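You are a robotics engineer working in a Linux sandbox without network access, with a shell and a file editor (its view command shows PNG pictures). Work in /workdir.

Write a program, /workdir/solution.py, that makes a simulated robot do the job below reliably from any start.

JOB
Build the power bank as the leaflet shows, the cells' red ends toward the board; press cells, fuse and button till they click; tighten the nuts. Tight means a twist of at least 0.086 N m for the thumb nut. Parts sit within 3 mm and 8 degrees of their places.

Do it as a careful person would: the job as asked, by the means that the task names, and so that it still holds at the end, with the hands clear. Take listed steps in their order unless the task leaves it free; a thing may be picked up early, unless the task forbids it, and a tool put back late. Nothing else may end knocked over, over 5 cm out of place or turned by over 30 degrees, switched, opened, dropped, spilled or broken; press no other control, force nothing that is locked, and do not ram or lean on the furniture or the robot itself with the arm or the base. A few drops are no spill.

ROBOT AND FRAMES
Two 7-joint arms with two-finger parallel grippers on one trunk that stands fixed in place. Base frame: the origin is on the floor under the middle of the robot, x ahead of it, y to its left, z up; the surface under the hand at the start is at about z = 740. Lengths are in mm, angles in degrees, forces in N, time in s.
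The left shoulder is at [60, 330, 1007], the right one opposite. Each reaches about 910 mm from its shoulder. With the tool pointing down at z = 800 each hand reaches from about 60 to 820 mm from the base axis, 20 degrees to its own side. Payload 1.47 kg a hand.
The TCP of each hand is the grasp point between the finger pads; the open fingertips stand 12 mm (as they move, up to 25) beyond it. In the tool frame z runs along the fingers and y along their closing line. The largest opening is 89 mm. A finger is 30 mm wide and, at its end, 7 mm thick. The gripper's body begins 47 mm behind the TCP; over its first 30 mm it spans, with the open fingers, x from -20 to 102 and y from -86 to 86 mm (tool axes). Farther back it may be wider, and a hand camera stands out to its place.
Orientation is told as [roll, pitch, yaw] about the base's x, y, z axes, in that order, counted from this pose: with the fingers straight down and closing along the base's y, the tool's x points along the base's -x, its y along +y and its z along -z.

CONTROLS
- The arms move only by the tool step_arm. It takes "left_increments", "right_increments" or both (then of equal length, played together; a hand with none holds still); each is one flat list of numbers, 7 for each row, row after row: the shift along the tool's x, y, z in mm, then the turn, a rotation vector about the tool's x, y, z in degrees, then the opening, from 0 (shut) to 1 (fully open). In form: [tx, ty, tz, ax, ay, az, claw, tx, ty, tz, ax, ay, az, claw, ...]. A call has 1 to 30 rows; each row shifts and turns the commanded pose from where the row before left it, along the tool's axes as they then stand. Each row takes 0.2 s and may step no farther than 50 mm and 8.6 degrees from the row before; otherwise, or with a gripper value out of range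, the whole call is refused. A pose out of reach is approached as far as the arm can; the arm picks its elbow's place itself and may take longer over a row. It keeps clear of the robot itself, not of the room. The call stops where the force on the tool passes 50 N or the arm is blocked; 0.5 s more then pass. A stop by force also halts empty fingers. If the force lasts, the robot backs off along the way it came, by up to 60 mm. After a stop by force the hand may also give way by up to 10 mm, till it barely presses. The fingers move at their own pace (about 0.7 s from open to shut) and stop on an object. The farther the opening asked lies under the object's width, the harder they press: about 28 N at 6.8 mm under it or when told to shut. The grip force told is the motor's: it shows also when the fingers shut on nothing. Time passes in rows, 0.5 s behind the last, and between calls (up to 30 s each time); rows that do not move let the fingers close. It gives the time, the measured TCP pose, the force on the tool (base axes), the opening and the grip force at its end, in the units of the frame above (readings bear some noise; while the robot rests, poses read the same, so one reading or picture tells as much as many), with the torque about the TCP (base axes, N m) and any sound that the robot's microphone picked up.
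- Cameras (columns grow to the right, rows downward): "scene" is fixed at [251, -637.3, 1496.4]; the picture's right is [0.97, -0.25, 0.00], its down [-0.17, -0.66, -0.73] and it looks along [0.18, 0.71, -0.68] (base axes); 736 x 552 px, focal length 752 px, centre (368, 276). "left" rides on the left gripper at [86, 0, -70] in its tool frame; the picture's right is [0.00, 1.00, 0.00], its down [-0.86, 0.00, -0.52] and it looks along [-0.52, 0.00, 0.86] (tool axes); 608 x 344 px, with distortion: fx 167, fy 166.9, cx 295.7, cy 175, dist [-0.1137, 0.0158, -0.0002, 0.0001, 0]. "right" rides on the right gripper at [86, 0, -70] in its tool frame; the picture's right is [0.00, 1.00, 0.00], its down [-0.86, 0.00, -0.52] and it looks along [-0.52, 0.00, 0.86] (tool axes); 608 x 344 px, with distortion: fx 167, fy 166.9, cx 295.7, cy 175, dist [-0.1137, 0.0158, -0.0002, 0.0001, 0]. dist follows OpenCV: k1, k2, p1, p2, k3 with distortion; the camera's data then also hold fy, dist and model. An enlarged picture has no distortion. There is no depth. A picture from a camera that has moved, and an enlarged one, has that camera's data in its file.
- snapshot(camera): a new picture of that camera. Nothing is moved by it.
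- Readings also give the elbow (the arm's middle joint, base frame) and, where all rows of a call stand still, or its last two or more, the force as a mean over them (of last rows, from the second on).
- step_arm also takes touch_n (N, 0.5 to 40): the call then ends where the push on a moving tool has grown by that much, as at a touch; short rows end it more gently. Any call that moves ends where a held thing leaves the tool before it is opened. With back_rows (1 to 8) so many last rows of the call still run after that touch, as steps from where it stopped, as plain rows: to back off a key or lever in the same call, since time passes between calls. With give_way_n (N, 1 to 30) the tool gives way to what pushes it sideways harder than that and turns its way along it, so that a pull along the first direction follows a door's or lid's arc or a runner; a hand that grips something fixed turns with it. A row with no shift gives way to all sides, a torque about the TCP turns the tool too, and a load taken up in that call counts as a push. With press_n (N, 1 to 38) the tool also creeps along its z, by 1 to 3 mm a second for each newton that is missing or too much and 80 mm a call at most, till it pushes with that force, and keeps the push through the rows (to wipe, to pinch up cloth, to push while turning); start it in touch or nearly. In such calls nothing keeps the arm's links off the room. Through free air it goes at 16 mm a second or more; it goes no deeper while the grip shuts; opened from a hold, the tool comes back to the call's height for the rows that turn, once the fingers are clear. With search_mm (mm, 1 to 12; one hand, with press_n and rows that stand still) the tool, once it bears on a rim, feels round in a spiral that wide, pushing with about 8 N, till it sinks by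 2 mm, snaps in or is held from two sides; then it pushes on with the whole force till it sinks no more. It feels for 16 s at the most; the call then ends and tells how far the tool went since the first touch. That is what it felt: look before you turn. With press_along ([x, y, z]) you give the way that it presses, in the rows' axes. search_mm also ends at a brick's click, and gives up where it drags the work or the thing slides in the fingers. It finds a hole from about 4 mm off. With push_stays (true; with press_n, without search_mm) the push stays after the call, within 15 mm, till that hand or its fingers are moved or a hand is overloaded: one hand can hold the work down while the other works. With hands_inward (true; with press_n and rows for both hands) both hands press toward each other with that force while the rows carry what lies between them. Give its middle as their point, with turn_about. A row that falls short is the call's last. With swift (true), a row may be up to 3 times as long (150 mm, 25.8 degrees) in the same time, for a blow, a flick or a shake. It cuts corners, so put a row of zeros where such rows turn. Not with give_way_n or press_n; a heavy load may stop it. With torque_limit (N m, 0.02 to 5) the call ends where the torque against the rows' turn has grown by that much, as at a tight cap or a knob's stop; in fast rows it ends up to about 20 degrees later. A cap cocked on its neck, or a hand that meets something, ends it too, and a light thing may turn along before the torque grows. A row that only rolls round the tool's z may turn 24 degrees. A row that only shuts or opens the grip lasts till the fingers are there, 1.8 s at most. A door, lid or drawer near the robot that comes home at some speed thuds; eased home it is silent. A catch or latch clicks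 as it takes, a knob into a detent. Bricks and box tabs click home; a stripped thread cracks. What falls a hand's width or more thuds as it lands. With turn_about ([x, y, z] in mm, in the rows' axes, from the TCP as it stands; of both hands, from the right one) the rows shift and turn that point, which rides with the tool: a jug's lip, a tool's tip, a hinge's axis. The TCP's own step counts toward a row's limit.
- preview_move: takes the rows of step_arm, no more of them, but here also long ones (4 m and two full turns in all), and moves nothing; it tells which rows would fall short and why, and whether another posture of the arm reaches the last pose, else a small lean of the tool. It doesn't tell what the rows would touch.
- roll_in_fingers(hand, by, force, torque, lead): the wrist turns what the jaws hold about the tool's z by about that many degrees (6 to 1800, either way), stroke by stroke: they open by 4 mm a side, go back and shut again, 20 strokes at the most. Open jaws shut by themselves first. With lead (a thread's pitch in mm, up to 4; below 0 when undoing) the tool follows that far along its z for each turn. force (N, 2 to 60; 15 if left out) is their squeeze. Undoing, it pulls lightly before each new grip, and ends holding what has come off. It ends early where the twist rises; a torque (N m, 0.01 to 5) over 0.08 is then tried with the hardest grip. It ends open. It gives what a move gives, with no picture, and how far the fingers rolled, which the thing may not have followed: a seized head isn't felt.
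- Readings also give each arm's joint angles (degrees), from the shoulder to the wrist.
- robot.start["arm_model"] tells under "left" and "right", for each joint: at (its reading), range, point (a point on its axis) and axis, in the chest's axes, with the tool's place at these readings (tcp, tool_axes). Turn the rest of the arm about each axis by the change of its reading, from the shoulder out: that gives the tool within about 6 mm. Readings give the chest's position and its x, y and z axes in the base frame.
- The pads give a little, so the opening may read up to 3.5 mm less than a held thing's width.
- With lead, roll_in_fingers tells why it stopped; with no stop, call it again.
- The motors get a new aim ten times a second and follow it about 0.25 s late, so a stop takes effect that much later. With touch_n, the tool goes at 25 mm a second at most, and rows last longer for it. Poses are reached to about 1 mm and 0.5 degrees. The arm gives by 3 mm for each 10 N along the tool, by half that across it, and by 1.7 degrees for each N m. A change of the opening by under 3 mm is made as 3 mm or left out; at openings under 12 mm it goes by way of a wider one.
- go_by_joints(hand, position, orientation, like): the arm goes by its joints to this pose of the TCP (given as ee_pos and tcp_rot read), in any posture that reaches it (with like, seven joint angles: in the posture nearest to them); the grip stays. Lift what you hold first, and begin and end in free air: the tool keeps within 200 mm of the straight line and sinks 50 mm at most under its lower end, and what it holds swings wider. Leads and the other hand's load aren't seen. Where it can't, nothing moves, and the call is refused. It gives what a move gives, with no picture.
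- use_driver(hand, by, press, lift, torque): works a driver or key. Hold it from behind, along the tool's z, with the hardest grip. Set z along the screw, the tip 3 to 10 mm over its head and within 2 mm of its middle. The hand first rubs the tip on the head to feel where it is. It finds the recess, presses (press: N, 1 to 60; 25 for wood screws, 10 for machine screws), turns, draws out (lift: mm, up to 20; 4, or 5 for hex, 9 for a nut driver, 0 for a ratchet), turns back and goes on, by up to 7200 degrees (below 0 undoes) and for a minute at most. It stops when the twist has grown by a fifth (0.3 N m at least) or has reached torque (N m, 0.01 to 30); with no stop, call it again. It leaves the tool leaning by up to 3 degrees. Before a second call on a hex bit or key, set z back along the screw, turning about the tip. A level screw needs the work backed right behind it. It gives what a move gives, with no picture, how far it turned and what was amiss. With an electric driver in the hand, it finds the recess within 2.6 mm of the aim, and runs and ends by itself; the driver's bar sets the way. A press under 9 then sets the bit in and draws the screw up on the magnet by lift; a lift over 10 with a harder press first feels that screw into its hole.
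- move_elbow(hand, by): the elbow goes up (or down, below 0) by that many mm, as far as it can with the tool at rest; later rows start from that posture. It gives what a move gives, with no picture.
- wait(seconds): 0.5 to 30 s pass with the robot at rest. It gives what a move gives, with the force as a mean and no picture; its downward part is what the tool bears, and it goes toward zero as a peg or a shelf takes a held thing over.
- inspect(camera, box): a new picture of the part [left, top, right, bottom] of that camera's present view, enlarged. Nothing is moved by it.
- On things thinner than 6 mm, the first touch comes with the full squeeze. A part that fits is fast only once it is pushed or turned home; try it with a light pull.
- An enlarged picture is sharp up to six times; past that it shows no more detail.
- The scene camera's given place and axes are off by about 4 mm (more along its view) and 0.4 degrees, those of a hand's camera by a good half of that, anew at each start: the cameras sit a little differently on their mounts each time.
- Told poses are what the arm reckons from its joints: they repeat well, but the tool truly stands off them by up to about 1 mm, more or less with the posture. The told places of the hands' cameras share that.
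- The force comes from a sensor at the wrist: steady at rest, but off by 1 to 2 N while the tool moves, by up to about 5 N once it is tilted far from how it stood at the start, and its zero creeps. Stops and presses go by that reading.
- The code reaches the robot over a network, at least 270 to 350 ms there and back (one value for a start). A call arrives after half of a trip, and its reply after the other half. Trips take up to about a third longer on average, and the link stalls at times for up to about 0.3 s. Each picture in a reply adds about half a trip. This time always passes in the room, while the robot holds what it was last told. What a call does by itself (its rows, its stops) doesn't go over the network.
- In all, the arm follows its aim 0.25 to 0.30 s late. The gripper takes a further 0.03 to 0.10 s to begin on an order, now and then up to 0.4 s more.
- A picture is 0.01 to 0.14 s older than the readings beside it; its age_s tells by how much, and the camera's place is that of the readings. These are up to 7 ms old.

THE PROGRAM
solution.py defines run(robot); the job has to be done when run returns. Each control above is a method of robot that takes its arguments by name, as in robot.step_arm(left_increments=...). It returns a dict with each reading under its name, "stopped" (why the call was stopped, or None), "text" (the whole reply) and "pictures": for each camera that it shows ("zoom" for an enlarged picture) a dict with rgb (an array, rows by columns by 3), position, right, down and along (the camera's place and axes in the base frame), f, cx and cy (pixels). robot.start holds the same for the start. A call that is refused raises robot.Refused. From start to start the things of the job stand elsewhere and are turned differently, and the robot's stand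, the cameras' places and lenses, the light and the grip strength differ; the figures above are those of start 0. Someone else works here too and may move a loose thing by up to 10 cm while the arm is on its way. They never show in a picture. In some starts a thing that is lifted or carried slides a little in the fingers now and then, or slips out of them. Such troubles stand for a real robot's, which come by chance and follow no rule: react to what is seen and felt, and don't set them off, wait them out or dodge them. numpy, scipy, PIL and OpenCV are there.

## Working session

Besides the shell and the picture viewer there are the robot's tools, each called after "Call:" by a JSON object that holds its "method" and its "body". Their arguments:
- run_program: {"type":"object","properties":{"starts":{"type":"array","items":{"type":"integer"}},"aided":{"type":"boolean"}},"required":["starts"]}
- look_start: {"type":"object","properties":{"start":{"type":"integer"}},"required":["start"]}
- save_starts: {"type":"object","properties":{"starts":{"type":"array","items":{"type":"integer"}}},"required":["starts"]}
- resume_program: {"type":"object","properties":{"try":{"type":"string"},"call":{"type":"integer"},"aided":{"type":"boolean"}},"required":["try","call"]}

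Start 0 reads:
time: 0.0
left_ee_pos: [388.4, 251.8, 1070.5]
left_tcp_rot: [-0.2, -0.1, 0.0]
left_force: [0.0, 0.0, 0.0]
left_moment: [0.0, 0.0, 0.0]
left_gripper_width: 88.7
left_grip_force: 0.1
left_joint angles: [81.8, -46.9, -45.0, 123.9, -31.1, 92.6, -134.1]
left_elbow: [70.2, 522.1, 1234.1]
right_ee_pos: [386.3, -64.8, 1074.6]
right_tcp_rot: [0.0, 0.0, 0.0]
right_force: [0.0, 0.0, 0.0]
right_moment: [0.0, 0.0, 0.0]
right_gripper_width: 88.7
right_grip_force: 0.1
right_joint angles: [37.4, -11.4, 1.5, 111.4, 0.3, 80.0, -141.1]
right_elbow: [54.0, -333.0, 1305.0]
chest position: [0.1, 0.1, 1007.0]
chest axes: [[1.0, 0.0, 0.0], [0.0, 1.0, 0.0], [0.0, 0.0, 1.0]]
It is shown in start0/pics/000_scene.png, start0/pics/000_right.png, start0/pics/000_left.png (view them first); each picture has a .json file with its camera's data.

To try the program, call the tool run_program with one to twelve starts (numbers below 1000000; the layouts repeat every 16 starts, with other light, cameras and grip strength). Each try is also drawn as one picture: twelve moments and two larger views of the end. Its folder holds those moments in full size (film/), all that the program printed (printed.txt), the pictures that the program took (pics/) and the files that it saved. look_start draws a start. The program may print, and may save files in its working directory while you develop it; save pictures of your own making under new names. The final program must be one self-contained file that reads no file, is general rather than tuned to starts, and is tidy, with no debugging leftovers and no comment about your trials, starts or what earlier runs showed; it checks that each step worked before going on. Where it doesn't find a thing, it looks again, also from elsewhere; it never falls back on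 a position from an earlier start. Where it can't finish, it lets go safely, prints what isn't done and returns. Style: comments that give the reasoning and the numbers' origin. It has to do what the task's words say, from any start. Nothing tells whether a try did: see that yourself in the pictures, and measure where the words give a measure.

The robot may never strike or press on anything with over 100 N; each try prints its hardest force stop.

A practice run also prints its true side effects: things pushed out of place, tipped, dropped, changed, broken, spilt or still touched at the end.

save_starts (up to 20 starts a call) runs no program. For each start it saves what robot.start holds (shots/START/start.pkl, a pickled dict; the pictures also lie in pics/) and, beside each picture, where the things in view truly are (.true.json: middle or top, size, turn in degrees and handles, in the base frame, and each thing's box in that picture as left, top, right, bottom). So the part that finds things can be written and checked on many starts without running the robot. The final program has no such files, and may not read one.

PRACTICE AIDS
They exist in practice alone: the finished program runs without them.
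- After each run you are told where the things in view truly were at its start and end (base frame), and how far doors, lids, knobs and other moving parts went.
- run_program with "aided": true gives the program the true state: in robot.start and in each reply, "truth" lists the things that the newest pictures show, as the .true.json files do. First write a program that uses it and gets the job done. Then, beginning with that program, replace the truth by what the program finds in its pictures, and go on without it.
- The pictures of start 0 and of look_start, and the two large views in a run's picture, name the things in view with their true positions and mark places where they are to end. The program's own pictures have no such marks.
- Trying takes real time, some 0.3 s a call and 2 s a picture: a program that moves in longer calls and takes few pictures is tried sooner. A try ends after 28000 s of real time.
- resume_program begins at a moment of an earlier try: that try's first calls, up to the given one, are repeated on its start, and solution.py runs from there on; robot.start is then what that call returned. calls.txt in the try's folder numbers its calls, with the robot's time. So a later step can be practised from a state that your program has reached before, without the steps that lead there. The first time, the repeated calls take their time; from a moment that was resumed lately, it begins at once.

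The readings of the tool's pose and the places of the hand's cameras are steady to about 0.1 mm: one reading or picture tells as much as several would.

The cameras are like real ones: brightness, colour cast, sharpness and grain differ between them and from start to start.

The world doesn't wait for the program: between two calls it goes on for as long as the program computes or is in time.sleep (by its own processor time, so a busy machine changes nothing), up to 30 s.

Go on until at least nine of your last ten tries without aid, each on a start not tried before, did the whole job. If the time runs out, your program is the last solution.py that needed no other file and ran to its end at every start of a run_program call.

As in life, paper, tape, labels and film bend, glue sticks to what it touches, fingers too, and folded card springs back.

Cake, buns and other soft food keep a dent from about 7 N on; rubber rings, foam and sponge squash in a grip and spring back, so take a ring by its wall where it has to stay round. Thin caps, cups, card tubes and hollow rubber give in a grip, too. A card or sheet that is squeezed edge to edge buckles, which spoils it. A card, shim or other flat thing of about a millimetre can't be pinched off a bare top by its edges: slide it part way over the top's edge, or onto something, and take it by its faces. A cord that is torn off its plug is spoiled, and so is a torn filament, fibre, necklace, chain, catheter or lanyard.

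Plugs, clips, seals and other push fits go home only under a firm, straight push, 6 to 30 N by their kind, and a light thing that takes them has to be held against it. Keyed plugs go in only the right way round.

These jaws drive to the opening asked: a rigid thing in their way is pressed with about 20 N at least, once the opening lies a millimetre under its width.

```bash
cd /workdir; ls -laR . | head -50; cat start0/pics/*.json; nproc; free -g; python3 -c "import cv2, scipy, numpy; print(cv2.__version__, scipy.__version__, numpy.__version__)"
```

```text
.:
total 16
drwxr-xr-x  4 agent agent 4096 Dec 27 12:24 .
drwxr-xr-x 22 root  root  4096 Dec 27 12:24 ..
drwxr-xr-x  2 agent agent 4096 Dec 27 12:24 pics
drwxr-xr-x  3 agent agent 4096 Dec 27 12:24 start0

./pics:
total 8
drwxr-xr-x 2 agent agent 4096 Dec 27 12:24 .
drwxr-xr-x 4 agent agent 4096 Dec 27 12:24 ..

./start0:
total 12
drwxr-xr-x 3 agent agent 4096 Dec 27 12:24 .
drwxr-xr-x 4 agent agent 4096 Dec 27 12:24 ..
drwxr-xr-x 2 agent agent 4096 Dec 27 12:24 pics

./start0/pics:
total 1084
drwxr-xr-x 2 agent agent   4096 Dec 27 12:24 .
drwxr-xr-x 3 agent agent   4096 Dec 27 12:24 ..
-rw-r--r-- 1 agent agent    273 Jan  1  1970 000_left.json
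-rw-r--r-- 1 agent agent 268311 Jan  1  1970 000_left.png
-rw-r--r-- 1 agent agent    271 Jan  1  1970 000_right.json
-rw-r--r-- 1 agent agent 285468 Jan  1  1970 000_right.png
-rw-r--r-- 1 agent agent    195 Jan  1  1970 000_scene.json
-rw-r--r-- 1 agent agent 531196 Jan  1  1970 000_scene.png
{"position": [302.1, 252.4, 1141.1], "right": [-0.0013, 1.0, -0.0037], "down": [0.8546, 0.003, 0.5193], "along": [0.5193, -0.0024, -0.8546], "f": 167.0, "cx": 295.7, "cy": 175.0, "fy": 166.9, "dist": [-0.1137, 0.0158, -0.0002, 0.0001, 0], "model": "radial", "age_s": 0.053}{"position": [300.1, -64.7, 1144.5], "right": [0.0006, 1.0, -0.0011], "down": [0.8557, -0.0, 0.5175], "along": [0.5175, -0.0013, -0.8557], "f": 167.0, "cx": 295.7, "cy": 175.0, "fy": 166.9, "dist": [-0.1137, 0.0158, -0.0002, 0.0001, 0], "model": "radial", "age_s": 0.033}{"position": [251.0, -637.3, 1496.4], "right": [0.9679, -0.2512, 0.0], "down": [-0.172, -0.6628, -0.7288], "along": [0.183, 0.7055, -0.6847], "f": 752.5, "cx": 368.0, "cy": 276.0, "age_s": 0.044}2
               total        used        free      shared  buff/cache   available
Mem:               3           0           3           0           0           3
Swap:              0           0           0
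4.12.0 1.16.1 2.3.5
```

View /workdir/start0/pics/000_scene.png

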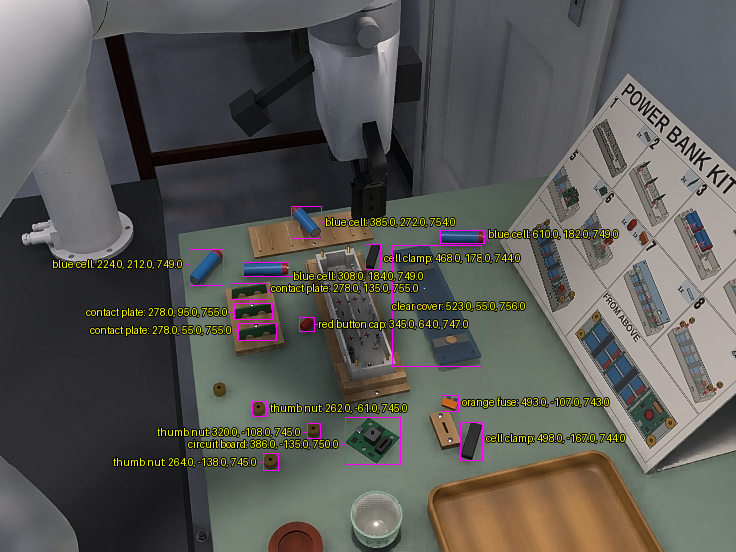

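View /workdir/start0/pics/000_right.png

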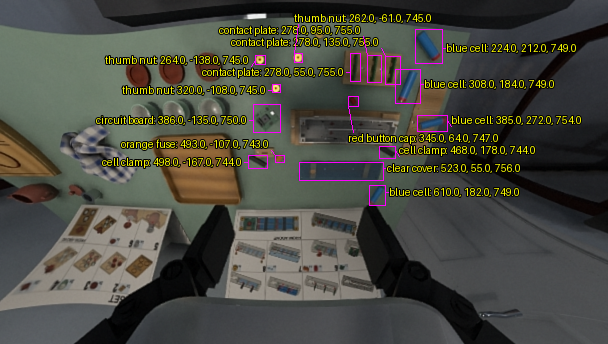

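View /workdir/start0/pics/000_left.png

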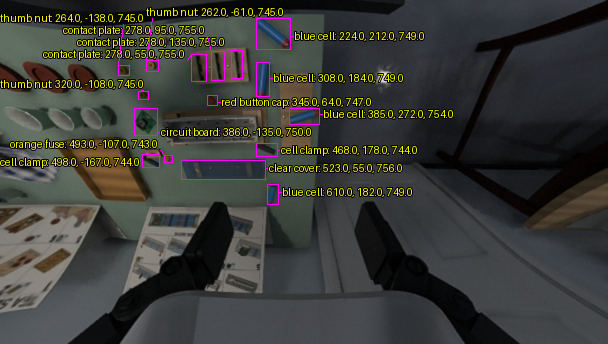

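Call:
{"method": "save_starts", "body": {"starts": [0,1,2,3,4,5,6,7,8,9,10,11,12,13,14,15]}}

```text
shots/0: start.pkl, pics/000_scene.true.json, pics/000_right.true.json, pics/000_left.true.json
shots/1: start.pkl, pics/000_scene.true.json, pics/000_right.true.json, pics/000_left.true.json
shots/2: start.pkl, pics/000_scene.true.json, pics/000_right.true.json, pics/000_left.true.json
shots/3: start.pkl, pics/000_scene.true.json, pics/000_right.true.json, pics/000_left.true.json
shots/4: start.pkl, pics/000_scene.true.json, pics/000_right.true.json, pics/000_left.true.json
shots/5: start.pkl, pics/000_scene.true.json, pics/000_right.true.json, pics/000_left.true.json
shots/6: start.pkl, pics/000_scene.true.json, pics/000_right.true.json, pics/000_left.true.json
shots/7: start.pkl, pics/000_scene.true.json, pics/000_right.true.json, pics/000_left.true.json
shots/8: start.pkl, pics/000_scene.true.json, pics/000_right.true.json, pics/000_left.true.json
shots/9: start.pkl, pics/000_scene.true.json, pics/000_right.true.json, pics/000_left.true.json
shots/10: start.pkl, pics/000_scene.true.json, pics/000_right.true.json, pics/000_left.true.json
shots/11: start.pkl, pics/000_scene.true.json, pics/000_right.true.json, pics/000_left.true.json
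shots/12: start.pkl, pics/000_scene.true.json, pics/000_right.true.json, pics/000_left.true.json
shots/13: start.pkl, pics/000_scene.true.json, pics/000_right.true.json, pics/000_left.true.json
shots/14: start.pkl, pics/000_scene.true.json, pics/000_right.true.json, pics/000_left.true.json
shots/15: start.pkl, pics/000_scene.true.json, pics/000_right.true.json, pics/000_left.true.json
```

Call:
{"method": "look_start", "body": {"start": 1}}

```text
time: 0.0
left_ee_pos: [375.0, 112.9, 1067.7]
left_tcp_rot: [0.0, 0.0, 0.0]
left_force: [0.0, 0.0, 0.0]
left_moment: [0.0, 0.0, 0.0]
left_gripper_width: 88.8
left_grip_force: 0.1
left_joint angles: [60.7, -20.4, -21.7, 119.2, -7.5, 80.0, -138.4]
left_elbow: [49.0, 389.1, 1299.0]
right_ee_pos: [446.9, -329.5, 1060.1]
right_tcp_rot: [0.0, 0.0, 0.0]
right_force: [0.0, 0.0, 0.0]
right_moment: [0.0, 0.0, 0.0]
right_gripper_width: 88.8
right_grip_force: 0.0
right_joint angles: [-70.5, -36.0, 52.8, 118.3, 28.0, 85.9, 154.2]
right_elbow: [49.9, -178.0, 1263.2]
chest position: [-0.0, 0.1, 1007.1]
chest axes: [[1.0, 0.0, 0.0], [0.0, 1.0, 0.0], [0.0, 0.0, 1.0]]
pictures: runs/002_start1/pics/000_scene.png, runs/002_start1/pics/000_right.png, runs/002_start1/pics/000_left.png
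```

```bash
cd /workdir; ls shots/0 shots/0/pics; python3 -c "
import json
for c in ['scene']:
    d=json.load(open(f'shots/0/pics/000_{c}.true.json'))
    for t in (d if isinstance(d,list) else d.items()): print(t)
"; python3 -c "
import pickle
d=pickle.load(open('shots/0/start.pkl','rb'))
for k,v in d.items():
    if k=='pictures':
        for c,p in v.items(): print(c,{a:(b if a!='rgb' else b.shape) for a,b in p.items()})
    else: print(k,':',v)
"
```

```text
shots/0:
pics
start.pkl

shots/0/pics:
000_left.json
000_left.png
000_left.true.json
000_right.json
000_right.png
000_right.true.json
000_scene.json
000_scene.png
000_scene.true.json
('time_s', 0.0)
('things', [{'name': 'contact plate', 'centre': [278.0, 135.0, 755.0], 'size': [3.0, 49.0, 24.0], 'yaw': -90.0, 'tilt': 0, 'foot_top_z': [743.0, 767.0], 'box': [231, 283, 267, 299]}, {'name': 'contact plate', 'centre': [278.0, 95.0, 755.0], 'size': [3.0, 49.0, 24.0], 'yaw': -90.0, 'tilt': 0, 'foot_top_z': [743.0, 767.0], 'box': [234, 303, 272, 319]}, {'name': 'contact plate', 'centre': [278.0, 55.0, 755.0], 'size': [3.0, 49.0, 24.0], 'yaw': -90.0, 'tilt': 0, 'foot_top_z': [743.0, 767.0], 'box': [238, 323, 276, 340]}, {'name': 'cell clamp', 'centre': [468.0, 178.0, 744.0], 'size': [14.0, 49.0, 8.0], 'yaw': 154.0, 'tilt': 0, 'foot_top_z': [740.0, 747.0], 'box': [365, 244, 380, 269]}, {'name': 'cell clamp', 'centre': [498.0, -167.0, 744.0], 'size': [14.0, 49.0, 8.0], 'yaw': 146.0, 'tilt': 0, 'foot_top_z': [740.0, 747.0], 'box': [460, 422, 482, 460]}, {'name': 'circuit board', 'centre': [386.0, -135.0, 750.0], 'size': [45.0, 47.0, 20.0], 'yaw': -142.0, 'tilt': 0, 'foot_top_z': [740.0, 759.0], 'box': [345, 417, 400, 464]}, {'name': 'clear cover', 'centre': [523.0, 55.0, 756.0], 'size': [224.0, 56.0, 5.0], 'yaw': -90.0,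 'tilt': 0, 'foot_top_z': [754.0, 759.0], 'box': [392, 245, 481, 366]}, {'name': 'blue cell', 'centre': [610.0, 182.0, 749.0], 'size': [65.0, 18.0, 18.0], 'yaw': -16.0, 'tilt': 0, 'foot_top_z': [740.0, 758.0], 'box': [440, 230, 484, 243]}, {'name': 'blue cell', 'centre': [385.0, 272.0, 754.0], 'size': [65.0, 18.0, 18.0], 'yaw': 108.0, 'tilt': 3, 'foot_top_z': [745.0, 764.0], 'box': [291, 206, 321, 238]}, {'name': 'blue cell', 'centre': [224.0, 212.0, 749.0], 'size': [65.0, 18.0, 18.0], 'yaw': 52.0, 'tilt': 0, 'foot_top_z': [740.0, 758.0], 'box': [189, 249, 223, 285]}, {'name': 'blue cell', 'centre': [308.0, 184.0, 749.0], 'size': [65.0, 18.0, 18.0], 'yaw': -11.0, 'tilt': 0, 'foot_top_z': [740.0, 758.0], 'box': [243, 262, 289, 276]}, {'name': 'orange fuse', 'centre': [493.0, -107.0, 743.0], 'size': [19.0, 5.0, 17.0], 'yaw': -41.0, 'tilt': 90, 'foot_top_z': [740.0, 745.0], 'box': [441, 395, 458, 411]}, {'name': 'red button cap', 'centre': [345.0, 64.0, 747.0], 'size': [13.0, 13.0, 16.0], 'yaw': 132.0, 'tilt': 90, 'foot_top_z': [738.0, 755.0], 'box': [299, 317, 314, 331]}, {'name': 'thumb nut', 'centre': [320.0, -108.0, 745.0], 'size': [16.0, 16.0, 11.0], 'yaw': 75.0, 'tilt': 0, 'foot_top_z': [740.0, 751.0], 'box': [307, 423, 320, 438]}, {'name': 'thumb nut', 'centre': [264.0, -138.0, 745.0], 'size': [16.0, 16.0, 11.0], 'yaw': -120.0, 'tilt': 0, 'foot_top_z': [740.0, 751.0], 'box': [263, 453, 278, 470]}, {'name': 'thumb nut', 'centre': [262.0, -61.0, 745.0], 'size': [16.0, 16.0, 11.0], 'yaw': -178.0, 'tilt': 0, 'foot_top_z': [740.0, 751.0], 'box': [252, 401, 266, 416]}])
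stopped : None
text : time: 0.0
left_ee_pos: [388.4, 251.8, 1070.5]
left_tcp_rot: [-0.2, -0.1, 0.0]
left_force: [0.0, 0.0, 0.0]
left_moment: [0.0, 0.0, 0.0]
left_gripper_width: 88.7
left_grip_force: 0.1
left_joint angles: [81.8, -46.9, -45.0, 123.9, -31.1, 92.6, -134.1]
left_elbow: [70.2, 522.1, 1234.1]
right_ee_pos: [386.3, -64.8, 1074.6]
right_tcp_rot: [0.0, 0.0, 0.0]
right_force: [0.0, 0.0, 0.0]
right_moment: [0.0, 0.0, 0.0]
right_gripper_width: 88.7
right_grip_force: 0.1
right_joint angles: [37.4, -11.4, 1.5, 111.4, 0.3, 80.0, -141.1]
right_elbow: [54.0, -333.0, 1305.0]
chest position: [0.1, 0.1, 1007.0]
chest axes: [[1.0, 0.0, 0.0], [0.0, 1.0, 0.0], [0.0, 0.0, 1.0]]
time : 0.0
left_ee_pos : [388.4, 251.8, 1070.5]
left_tcp_rot : [-0.2, -0.1, 0.0]
left_force : [0.0, 0.0, 0.0]
left_moment : [0.0, 0.0, 0.0]
left_gripper_width : 88.7
left_grip_force : 0.1
left_joint angles : [81.8, -46.9, -45.0, 123.9, -31.1, 92.6, -134.1]
left_elbow : [70.2, 522.1, 1234.1]
right_ee_pos : [386.3, -64.8, 1074.6]
right_tcp_rot : [0.0, 0.0, 0.0]
right_force : [0.0, 0.0, 0.0]
right_moment : [0.0, 0.0, 0.0]
right_gripper_width : 88.7
right_grip_force : 0.1
right_joint angles : [37.4, -11.4, 1.5, 111.4, 0.3, 80.0, -141.1]
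right_elbow : [54.0, -333.0, 1305.0]
chest position : [0.1, 0.1, 1007.0]
chest axes : [[1.0, 0.0, 0.0], [0.0, 1.0, 0.0], [0.0, 0.0, 1.0]]
scene {'position': array([ 251. , -637.3, 1496.4]), 'right': array([ 0.9679, -0.2512,  0.    ]), 'down': array([-0.172 , -0.6628, -0.7288]), 'along': array([ 0.183 ,  0.7055, -0.6847]), 'f': 752.5, 'cx': 368.0, 'cy': 276.0, 'age_s': 0.044, 'rgb': (552, 736, 3)}
right {'position': array([ 300.1,  -64.7, 1144.5]), 'right': array([ 6.0e-04,  1.0e+00, -1.1e-03]), 'down': array([ 0.8557, -0.    ,  0.5175]), 'along': array([ 0.5175, -0.0013, -0.8557]), 'f': 167.0, 'cx': 295.7, 'cy': 175.0, 'fy': 166.9, 'dist': array([-1.137e-01,  1.580e-02, -2.000e-04,  1.000e-04,  0.000e+00]), 'model': 'radial', 'age_s': 0.033, 'rgb': (344, 608, 3)}
left {'position': array([ 302.1,  252.4, 1141.1]), 'right': array([-0.0013,  1.    , -0.0037]), 'down': array([0.8546, 0.003 , 0.5193]), 'along': array([ 0.5193, -0.0024, -0.8546]), 'f': 167.0, 'cx': 295.7, 'cy': 175.0, 'fy': 166.9, 'dist': array([-1.137e-01,  1.580e-02, -2.000e-04,  1.000e-04,  0.000e+00]), 'model': 'radial', 'age_s': 0.053, 'rgb': (344, 608, 3)}
arm_model : {'left': {'at': [81.8, -46.92, -44.98, 123.85, -31.1, 92.57, -134.15], 'range': [[-175.0, 175.0], [-116.0, 118.0], [-175.0, 175.0], [-3.0, 181.0], [-175.0, 175.0], [-95.0, 178.0], [-175.0, 175.0]], 'point': [[60.0, 330.0, 0.0], [60.0, 330.0, 0.0], [29.5, 541.8, 200.1], [69.8, 522.0, 227.3], [334.8, 307.0, 310.1], [334.8, 307.0, 310.1], [388.0, 252.2, 213.4]], 'axis': [[0.0, 0.0, -1.0], [0.9898, 0.1426, 0.0], [0.1042, -0.7229, -0.6831], [0.6312, 0.5788, -0.5163], [-0.6963, 0.7161, -0.0485], [0.717, 0.6971, -0.0005], [-0.0023, 0.003, 1.0]], 'slides': [False, False, False, False, False, False, False], 'tcp': [388.3, 251.7, 63.6], 'tool_axes':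 [[-1.0, -0.0008, -0.0023], [-0.0008, 1.0, -0.003], [0.0023, -0.003, -1.0]]}, 'right': {'at': [37.45, -11.37, 1.48, 111.4, 0.28, 79.98, -141.11], 'range': [[-175.0, 175.0], [-116.0, 118.0], [-175.0, 175.0], [-3.0, 181.0], [-175.0, 175.0], [-95.0, 178.0], [-175.0, 175.0]], 'point': [[60.0, -330.0, 0.0], [60.0, -330.0, 0.0], [14.1, -365.1, 287.2], [54.2, -332.8, 297.6], [327.1, -112.4, 314.3], [327.1, -112.4, 314.3], [386.3, -64.8, 217.3]], 'axis': [[0.0, 0.0, 1.0], [-0.608, 0.7939, 0.0], [-0.1565, -0.1199, 0.9804], [-0.6279, 0.7783, -0.0051], [0.7669, 0.6177, -0.1741], [-0.6273, 0.7788, -0.0003], [0.0001, -0.0003, -1.0]], 'slides': [False, False, False, False, False, False, False], 'tcp': [386.3, -64.8, 67.5], 'tool_axes': [[-1.0, 0.0007, -0.0001], [0.0007, 1.0, -0.0003], [0.0001, -0.0003, -1.0]]}}
```

View /workdir/runs/002_start1/pics/000_scene.png

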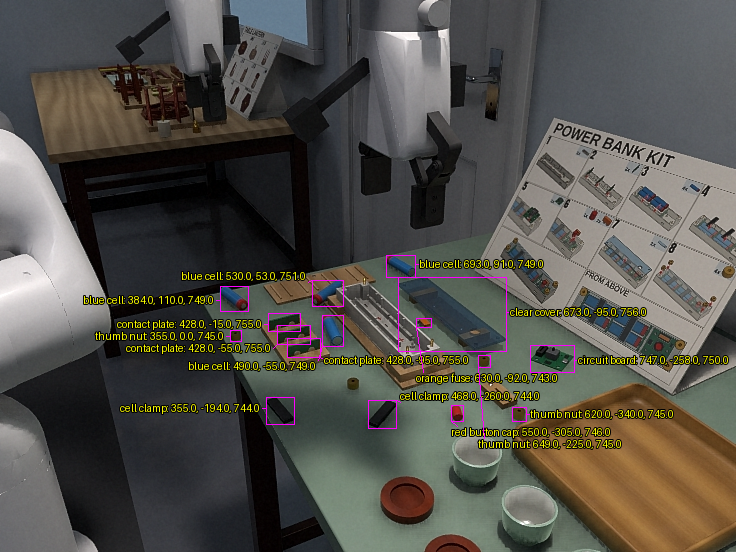

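```bash
cd /workdir; cat > solution.py <<'E'
import numpy as np
from PIL import Image
def run(robot):
    print(robot.start.get('truth'))
    i=0
    for box in [(500,60,736,260),(500,200,736,480),(300,230,420,410),(220,270,300,360),(380,230,500,380),(335,385,495,475),(240,200,380,280)]:
        r=robot.inspect(camera='scene',box=list(box))
        p=r['pictures']['zoom']; print({k:(v if k!='rgb' else v.shape) for k,v in p.items()})
    for box in [(220,200,390,300),(220,200,310,250),(300,200,390,250),(220,245,310,300),(300,245,390,300),(285,100,410,155)]:
        r=robot.inspect(camera='right',box=list(box))
        p=r['pictures']['zoom']; print({k:(v if k!='rgb' else v.shape) for k,v in p.items()})
    print(r['text'])
E
python3 -c "
from PIL import Image
for k in range(2):
    W=Image.new('RGB',(736*3,552*3))
    for i in range(9):
        s=k*8+i
        if s<16 and i<8: W.paste(Image.open(f'shots/{s}/pics/000_scene.png'),((i%3)*736,(i//3)*552))
    W.save(f'pics/all{k}.png')
"
```

```text
(no output)
```

Call:
{"method": "run_program", "body": {"starts": [0], "aided": true}}

```text
start 0: the program ran to its end; ended at 6 s after 13 calls; force stops 0; side effects: none; picture: runs/003_start0/film.png
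truly, at the start (base frame, mm): contact plate middle [278.0, 135.0, 755.0], turned -90.0 degrees; contact plate middle [278.0, 95.0, 755.0], turned -90.0 degrees; contact plate middle [278.0, 55.0, 755.0], turned -90.0 degrees; cell clamp middle [468.0, 178.0, 744.0], turned 154.0 degrees; cell clamp middle [498.0, -167.0, 744.0], turned 146.0 degrees; circuit board middle [386.0, -135.0, 750.0], turned -142.0 degrees; clear cover middle [523.0, 55.0, 756.0], turned -90.0 degrees; blue cell middle [610.0, 182.0, 749.0], turned -16.0 degrees; blue cell middle [385.0, 272.0, 754.0], turned 108.0 degrees; blue cell middle [224.0, 212.0, 749.0], turned 52.0 degrees; blue cell middle [308.0, 184.0, 749.0], turned -11.0 degrees; orange fuse middle [493.0, -107.0, 743.0], turned -41.0 degrees; red button cap middle [345.0, 64.0, 747.0], turned 132.0 degrees; thumb nut middle [320.0, -108.0, 745.0], turned 75.0 degrees; thumb nut middle [264.0, -138.0, 745.0], turned -120.0 degrees; thumb nut middle [262.0, -61.0, 745.0], turned -178.0 degrees
truly, at the end (base frame, mm): contact plate middle [278.0, 135.0, 755.0], turned -90.0 degrees; contact plate middle [278.0, 95.0, 755.0], turned -90.0 degrees; contact plate middle [278.0, 55.0, 755.0], turned -90.0 degrees; cell clamp middle [468.0, 178.0, 744.0], turned 154.0 degrees; cell clamp middle [498.0, -167.0, 744.0], turned 146.0 degrees; circuit board middle [386.0, -135.0, 750.0], turned -142.0 degrees; clear cover middle [523.0, 55.0, 756.0], turned -90.0 degrees; blue cell middle [610.0, 182.0, 749.0], turned -16.0 degrees; blue cell middle [385.0, 272.0, 754.0], turned 108.0 degrees; blue cell middle [224.0, 212.0, 749.0], turned 52.0 degrees; blue cell middle [308.0, 184.0, 749.0], turned -11.0 degrees; orange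 fuse middle [493.0, -107.0, 743.0], turned -41.0 degrees; red button cap middle [345.0, 64.0, 747.0], turned 132.0 degrees; thumb nut middle [320.0, -108.0, 745.0], turned 75.0 degrees; thumb nut middle [264.0, -138.0, 745.0], turned -120.0 degrees; thumb nut middle [262.0, -61.0, 745.0], turned -178.0 degrees
 -0.6847]), 'f': 4615.1, 'cx': 1030.4, 'cy': 36.8, 'age_s': 0.045, 'rgb': (552, 736, 3)}
{'position': array([ 251. , -637.3, 1496.4]), 'right': array([ 0.9679, -0.2512,  0.    ]), 'down': array([-0.172 , -0.6628, -0.7288]), 'along': array([ 0.183 ,  0.7055, -0.6847]), 'f': 2769.1, 'cx': 103.0, 'cy': 169.3, 'age_s': 0.026, 'rgb': (552, 736, 3)}
{'position': array([ 251. , -637.3, 1496.4]), 'right': array([ 0.9679, -0.2512,  0.    ]), 'down': array([-0.172 , -0.6628, -0.7288]), 'along': array([ 0.183 ,  0.7055, -0.6847]), 'f': 3461.3, 'cx': 151.8, 'cy': -432.4, 'age_s': 0.031, 'rgb': (552, 736, 3)}
{'position': array([ 251. , -637.3, 1496.4]), 'right': array([ 0.9679, -0.2512,  0.    ]), 'down': array([-0.172 , -0.6628, -0.7288]), 'along': array([ 0.183 ,  0.7055, -0.6847]), 'f': 3955.8, 'cx': 672.9, 'cy': 465.3, 'age_s': 0.036, 'rgb': (552, 736, 3)}
{'position': array([ 300.1,  -64.7, 1144.5]), 'right': array([ 5.0e-04,  1.0e+00, -1.1e-03]), 'down': array([8.557e-01, 1.000e-04, 5.175e-01]), 'along': array([ 0.5175, -0.0013, -0.8557]), 'f': 502.8, 'cx': 270.6, 'cy': -75.7, 'age_s': 0.04, 'rgb': (346, 608, 3)}
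{'position': array([ 300.1,  -64.7, 1144.5]), 'right': array([ 6.0e-04,  1.0e+00, -1.1e-03]), 'down': array([8.557e-01, 1.000e-04, 5.175e-01]), 'along': array([ 0.5175, -0.0013, -0.8557]), 'f': 1073.5, 'cx': 512.5, 'cy': -161.5, 'age_s': 0.045, 'rgb': (346, 608, 3)}
{'position': array([ 300.1,  -64.7, 1144.5]), 'right': array([ 6.0e-04,  1.0e+00, -1.1e-03]), 'down': array([8.557e-01, 1.000e-04, 5.175e-01]), 'along': array([ 0.5175, -0.0013, -0.8557]), 'f': 1052.6, 'cx': -26.2, 'cy': -158.4, 'age_s': 0.031, 'rgb': (346, 608, 3)}
{'position': array([ 300.1,  -64.7, 1144.5]), 'right': array([ 6.0e-04,  1.0e+00, -1.1e-03]), 'down': array([8.557e-01, 1.000e-04, 5.175e-01]), 'along': array([ 0.5175, -0.0013, -0.8557]), 'f': 869.5, 'cx': 481.2, 'cy': -372.4, 'age_s': 0.036, 'rgb': (346, 608, 3)}
{'position': array([ 300.1,  -64.7, 1144.5]), 'right': array([ 6.0e-04,  1.0e+00, -1.1e-03]), 'down': array([8.557e-01, 1.000e-04, 5.175e-01]), 'along': array([ 0.5175, -0.0013, -0.8557]), 'f': 843.8, 'cx': 26.4, 'cy': -361.4, 'age_s': 0.031, 'rgb': (346, 608, 3)}
{'position': array([ 300.1,  -64.7, 1144.5]), 'right': array([ 6.0e-04,  1.0e+00, -1.1e-03]), 'down': array([8.557e-01, 1.000e-04, 5.175e-01]), 'along': array([ 0.5175, -0.0013, -0.8557]), 'f': 751.0, 'cx': 49.4, 'cy': 401.0, 'age_s': 0.036, 'rgb': (346, 608, 3)}
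4.50 times; it has an f, cx and cy of its own
```

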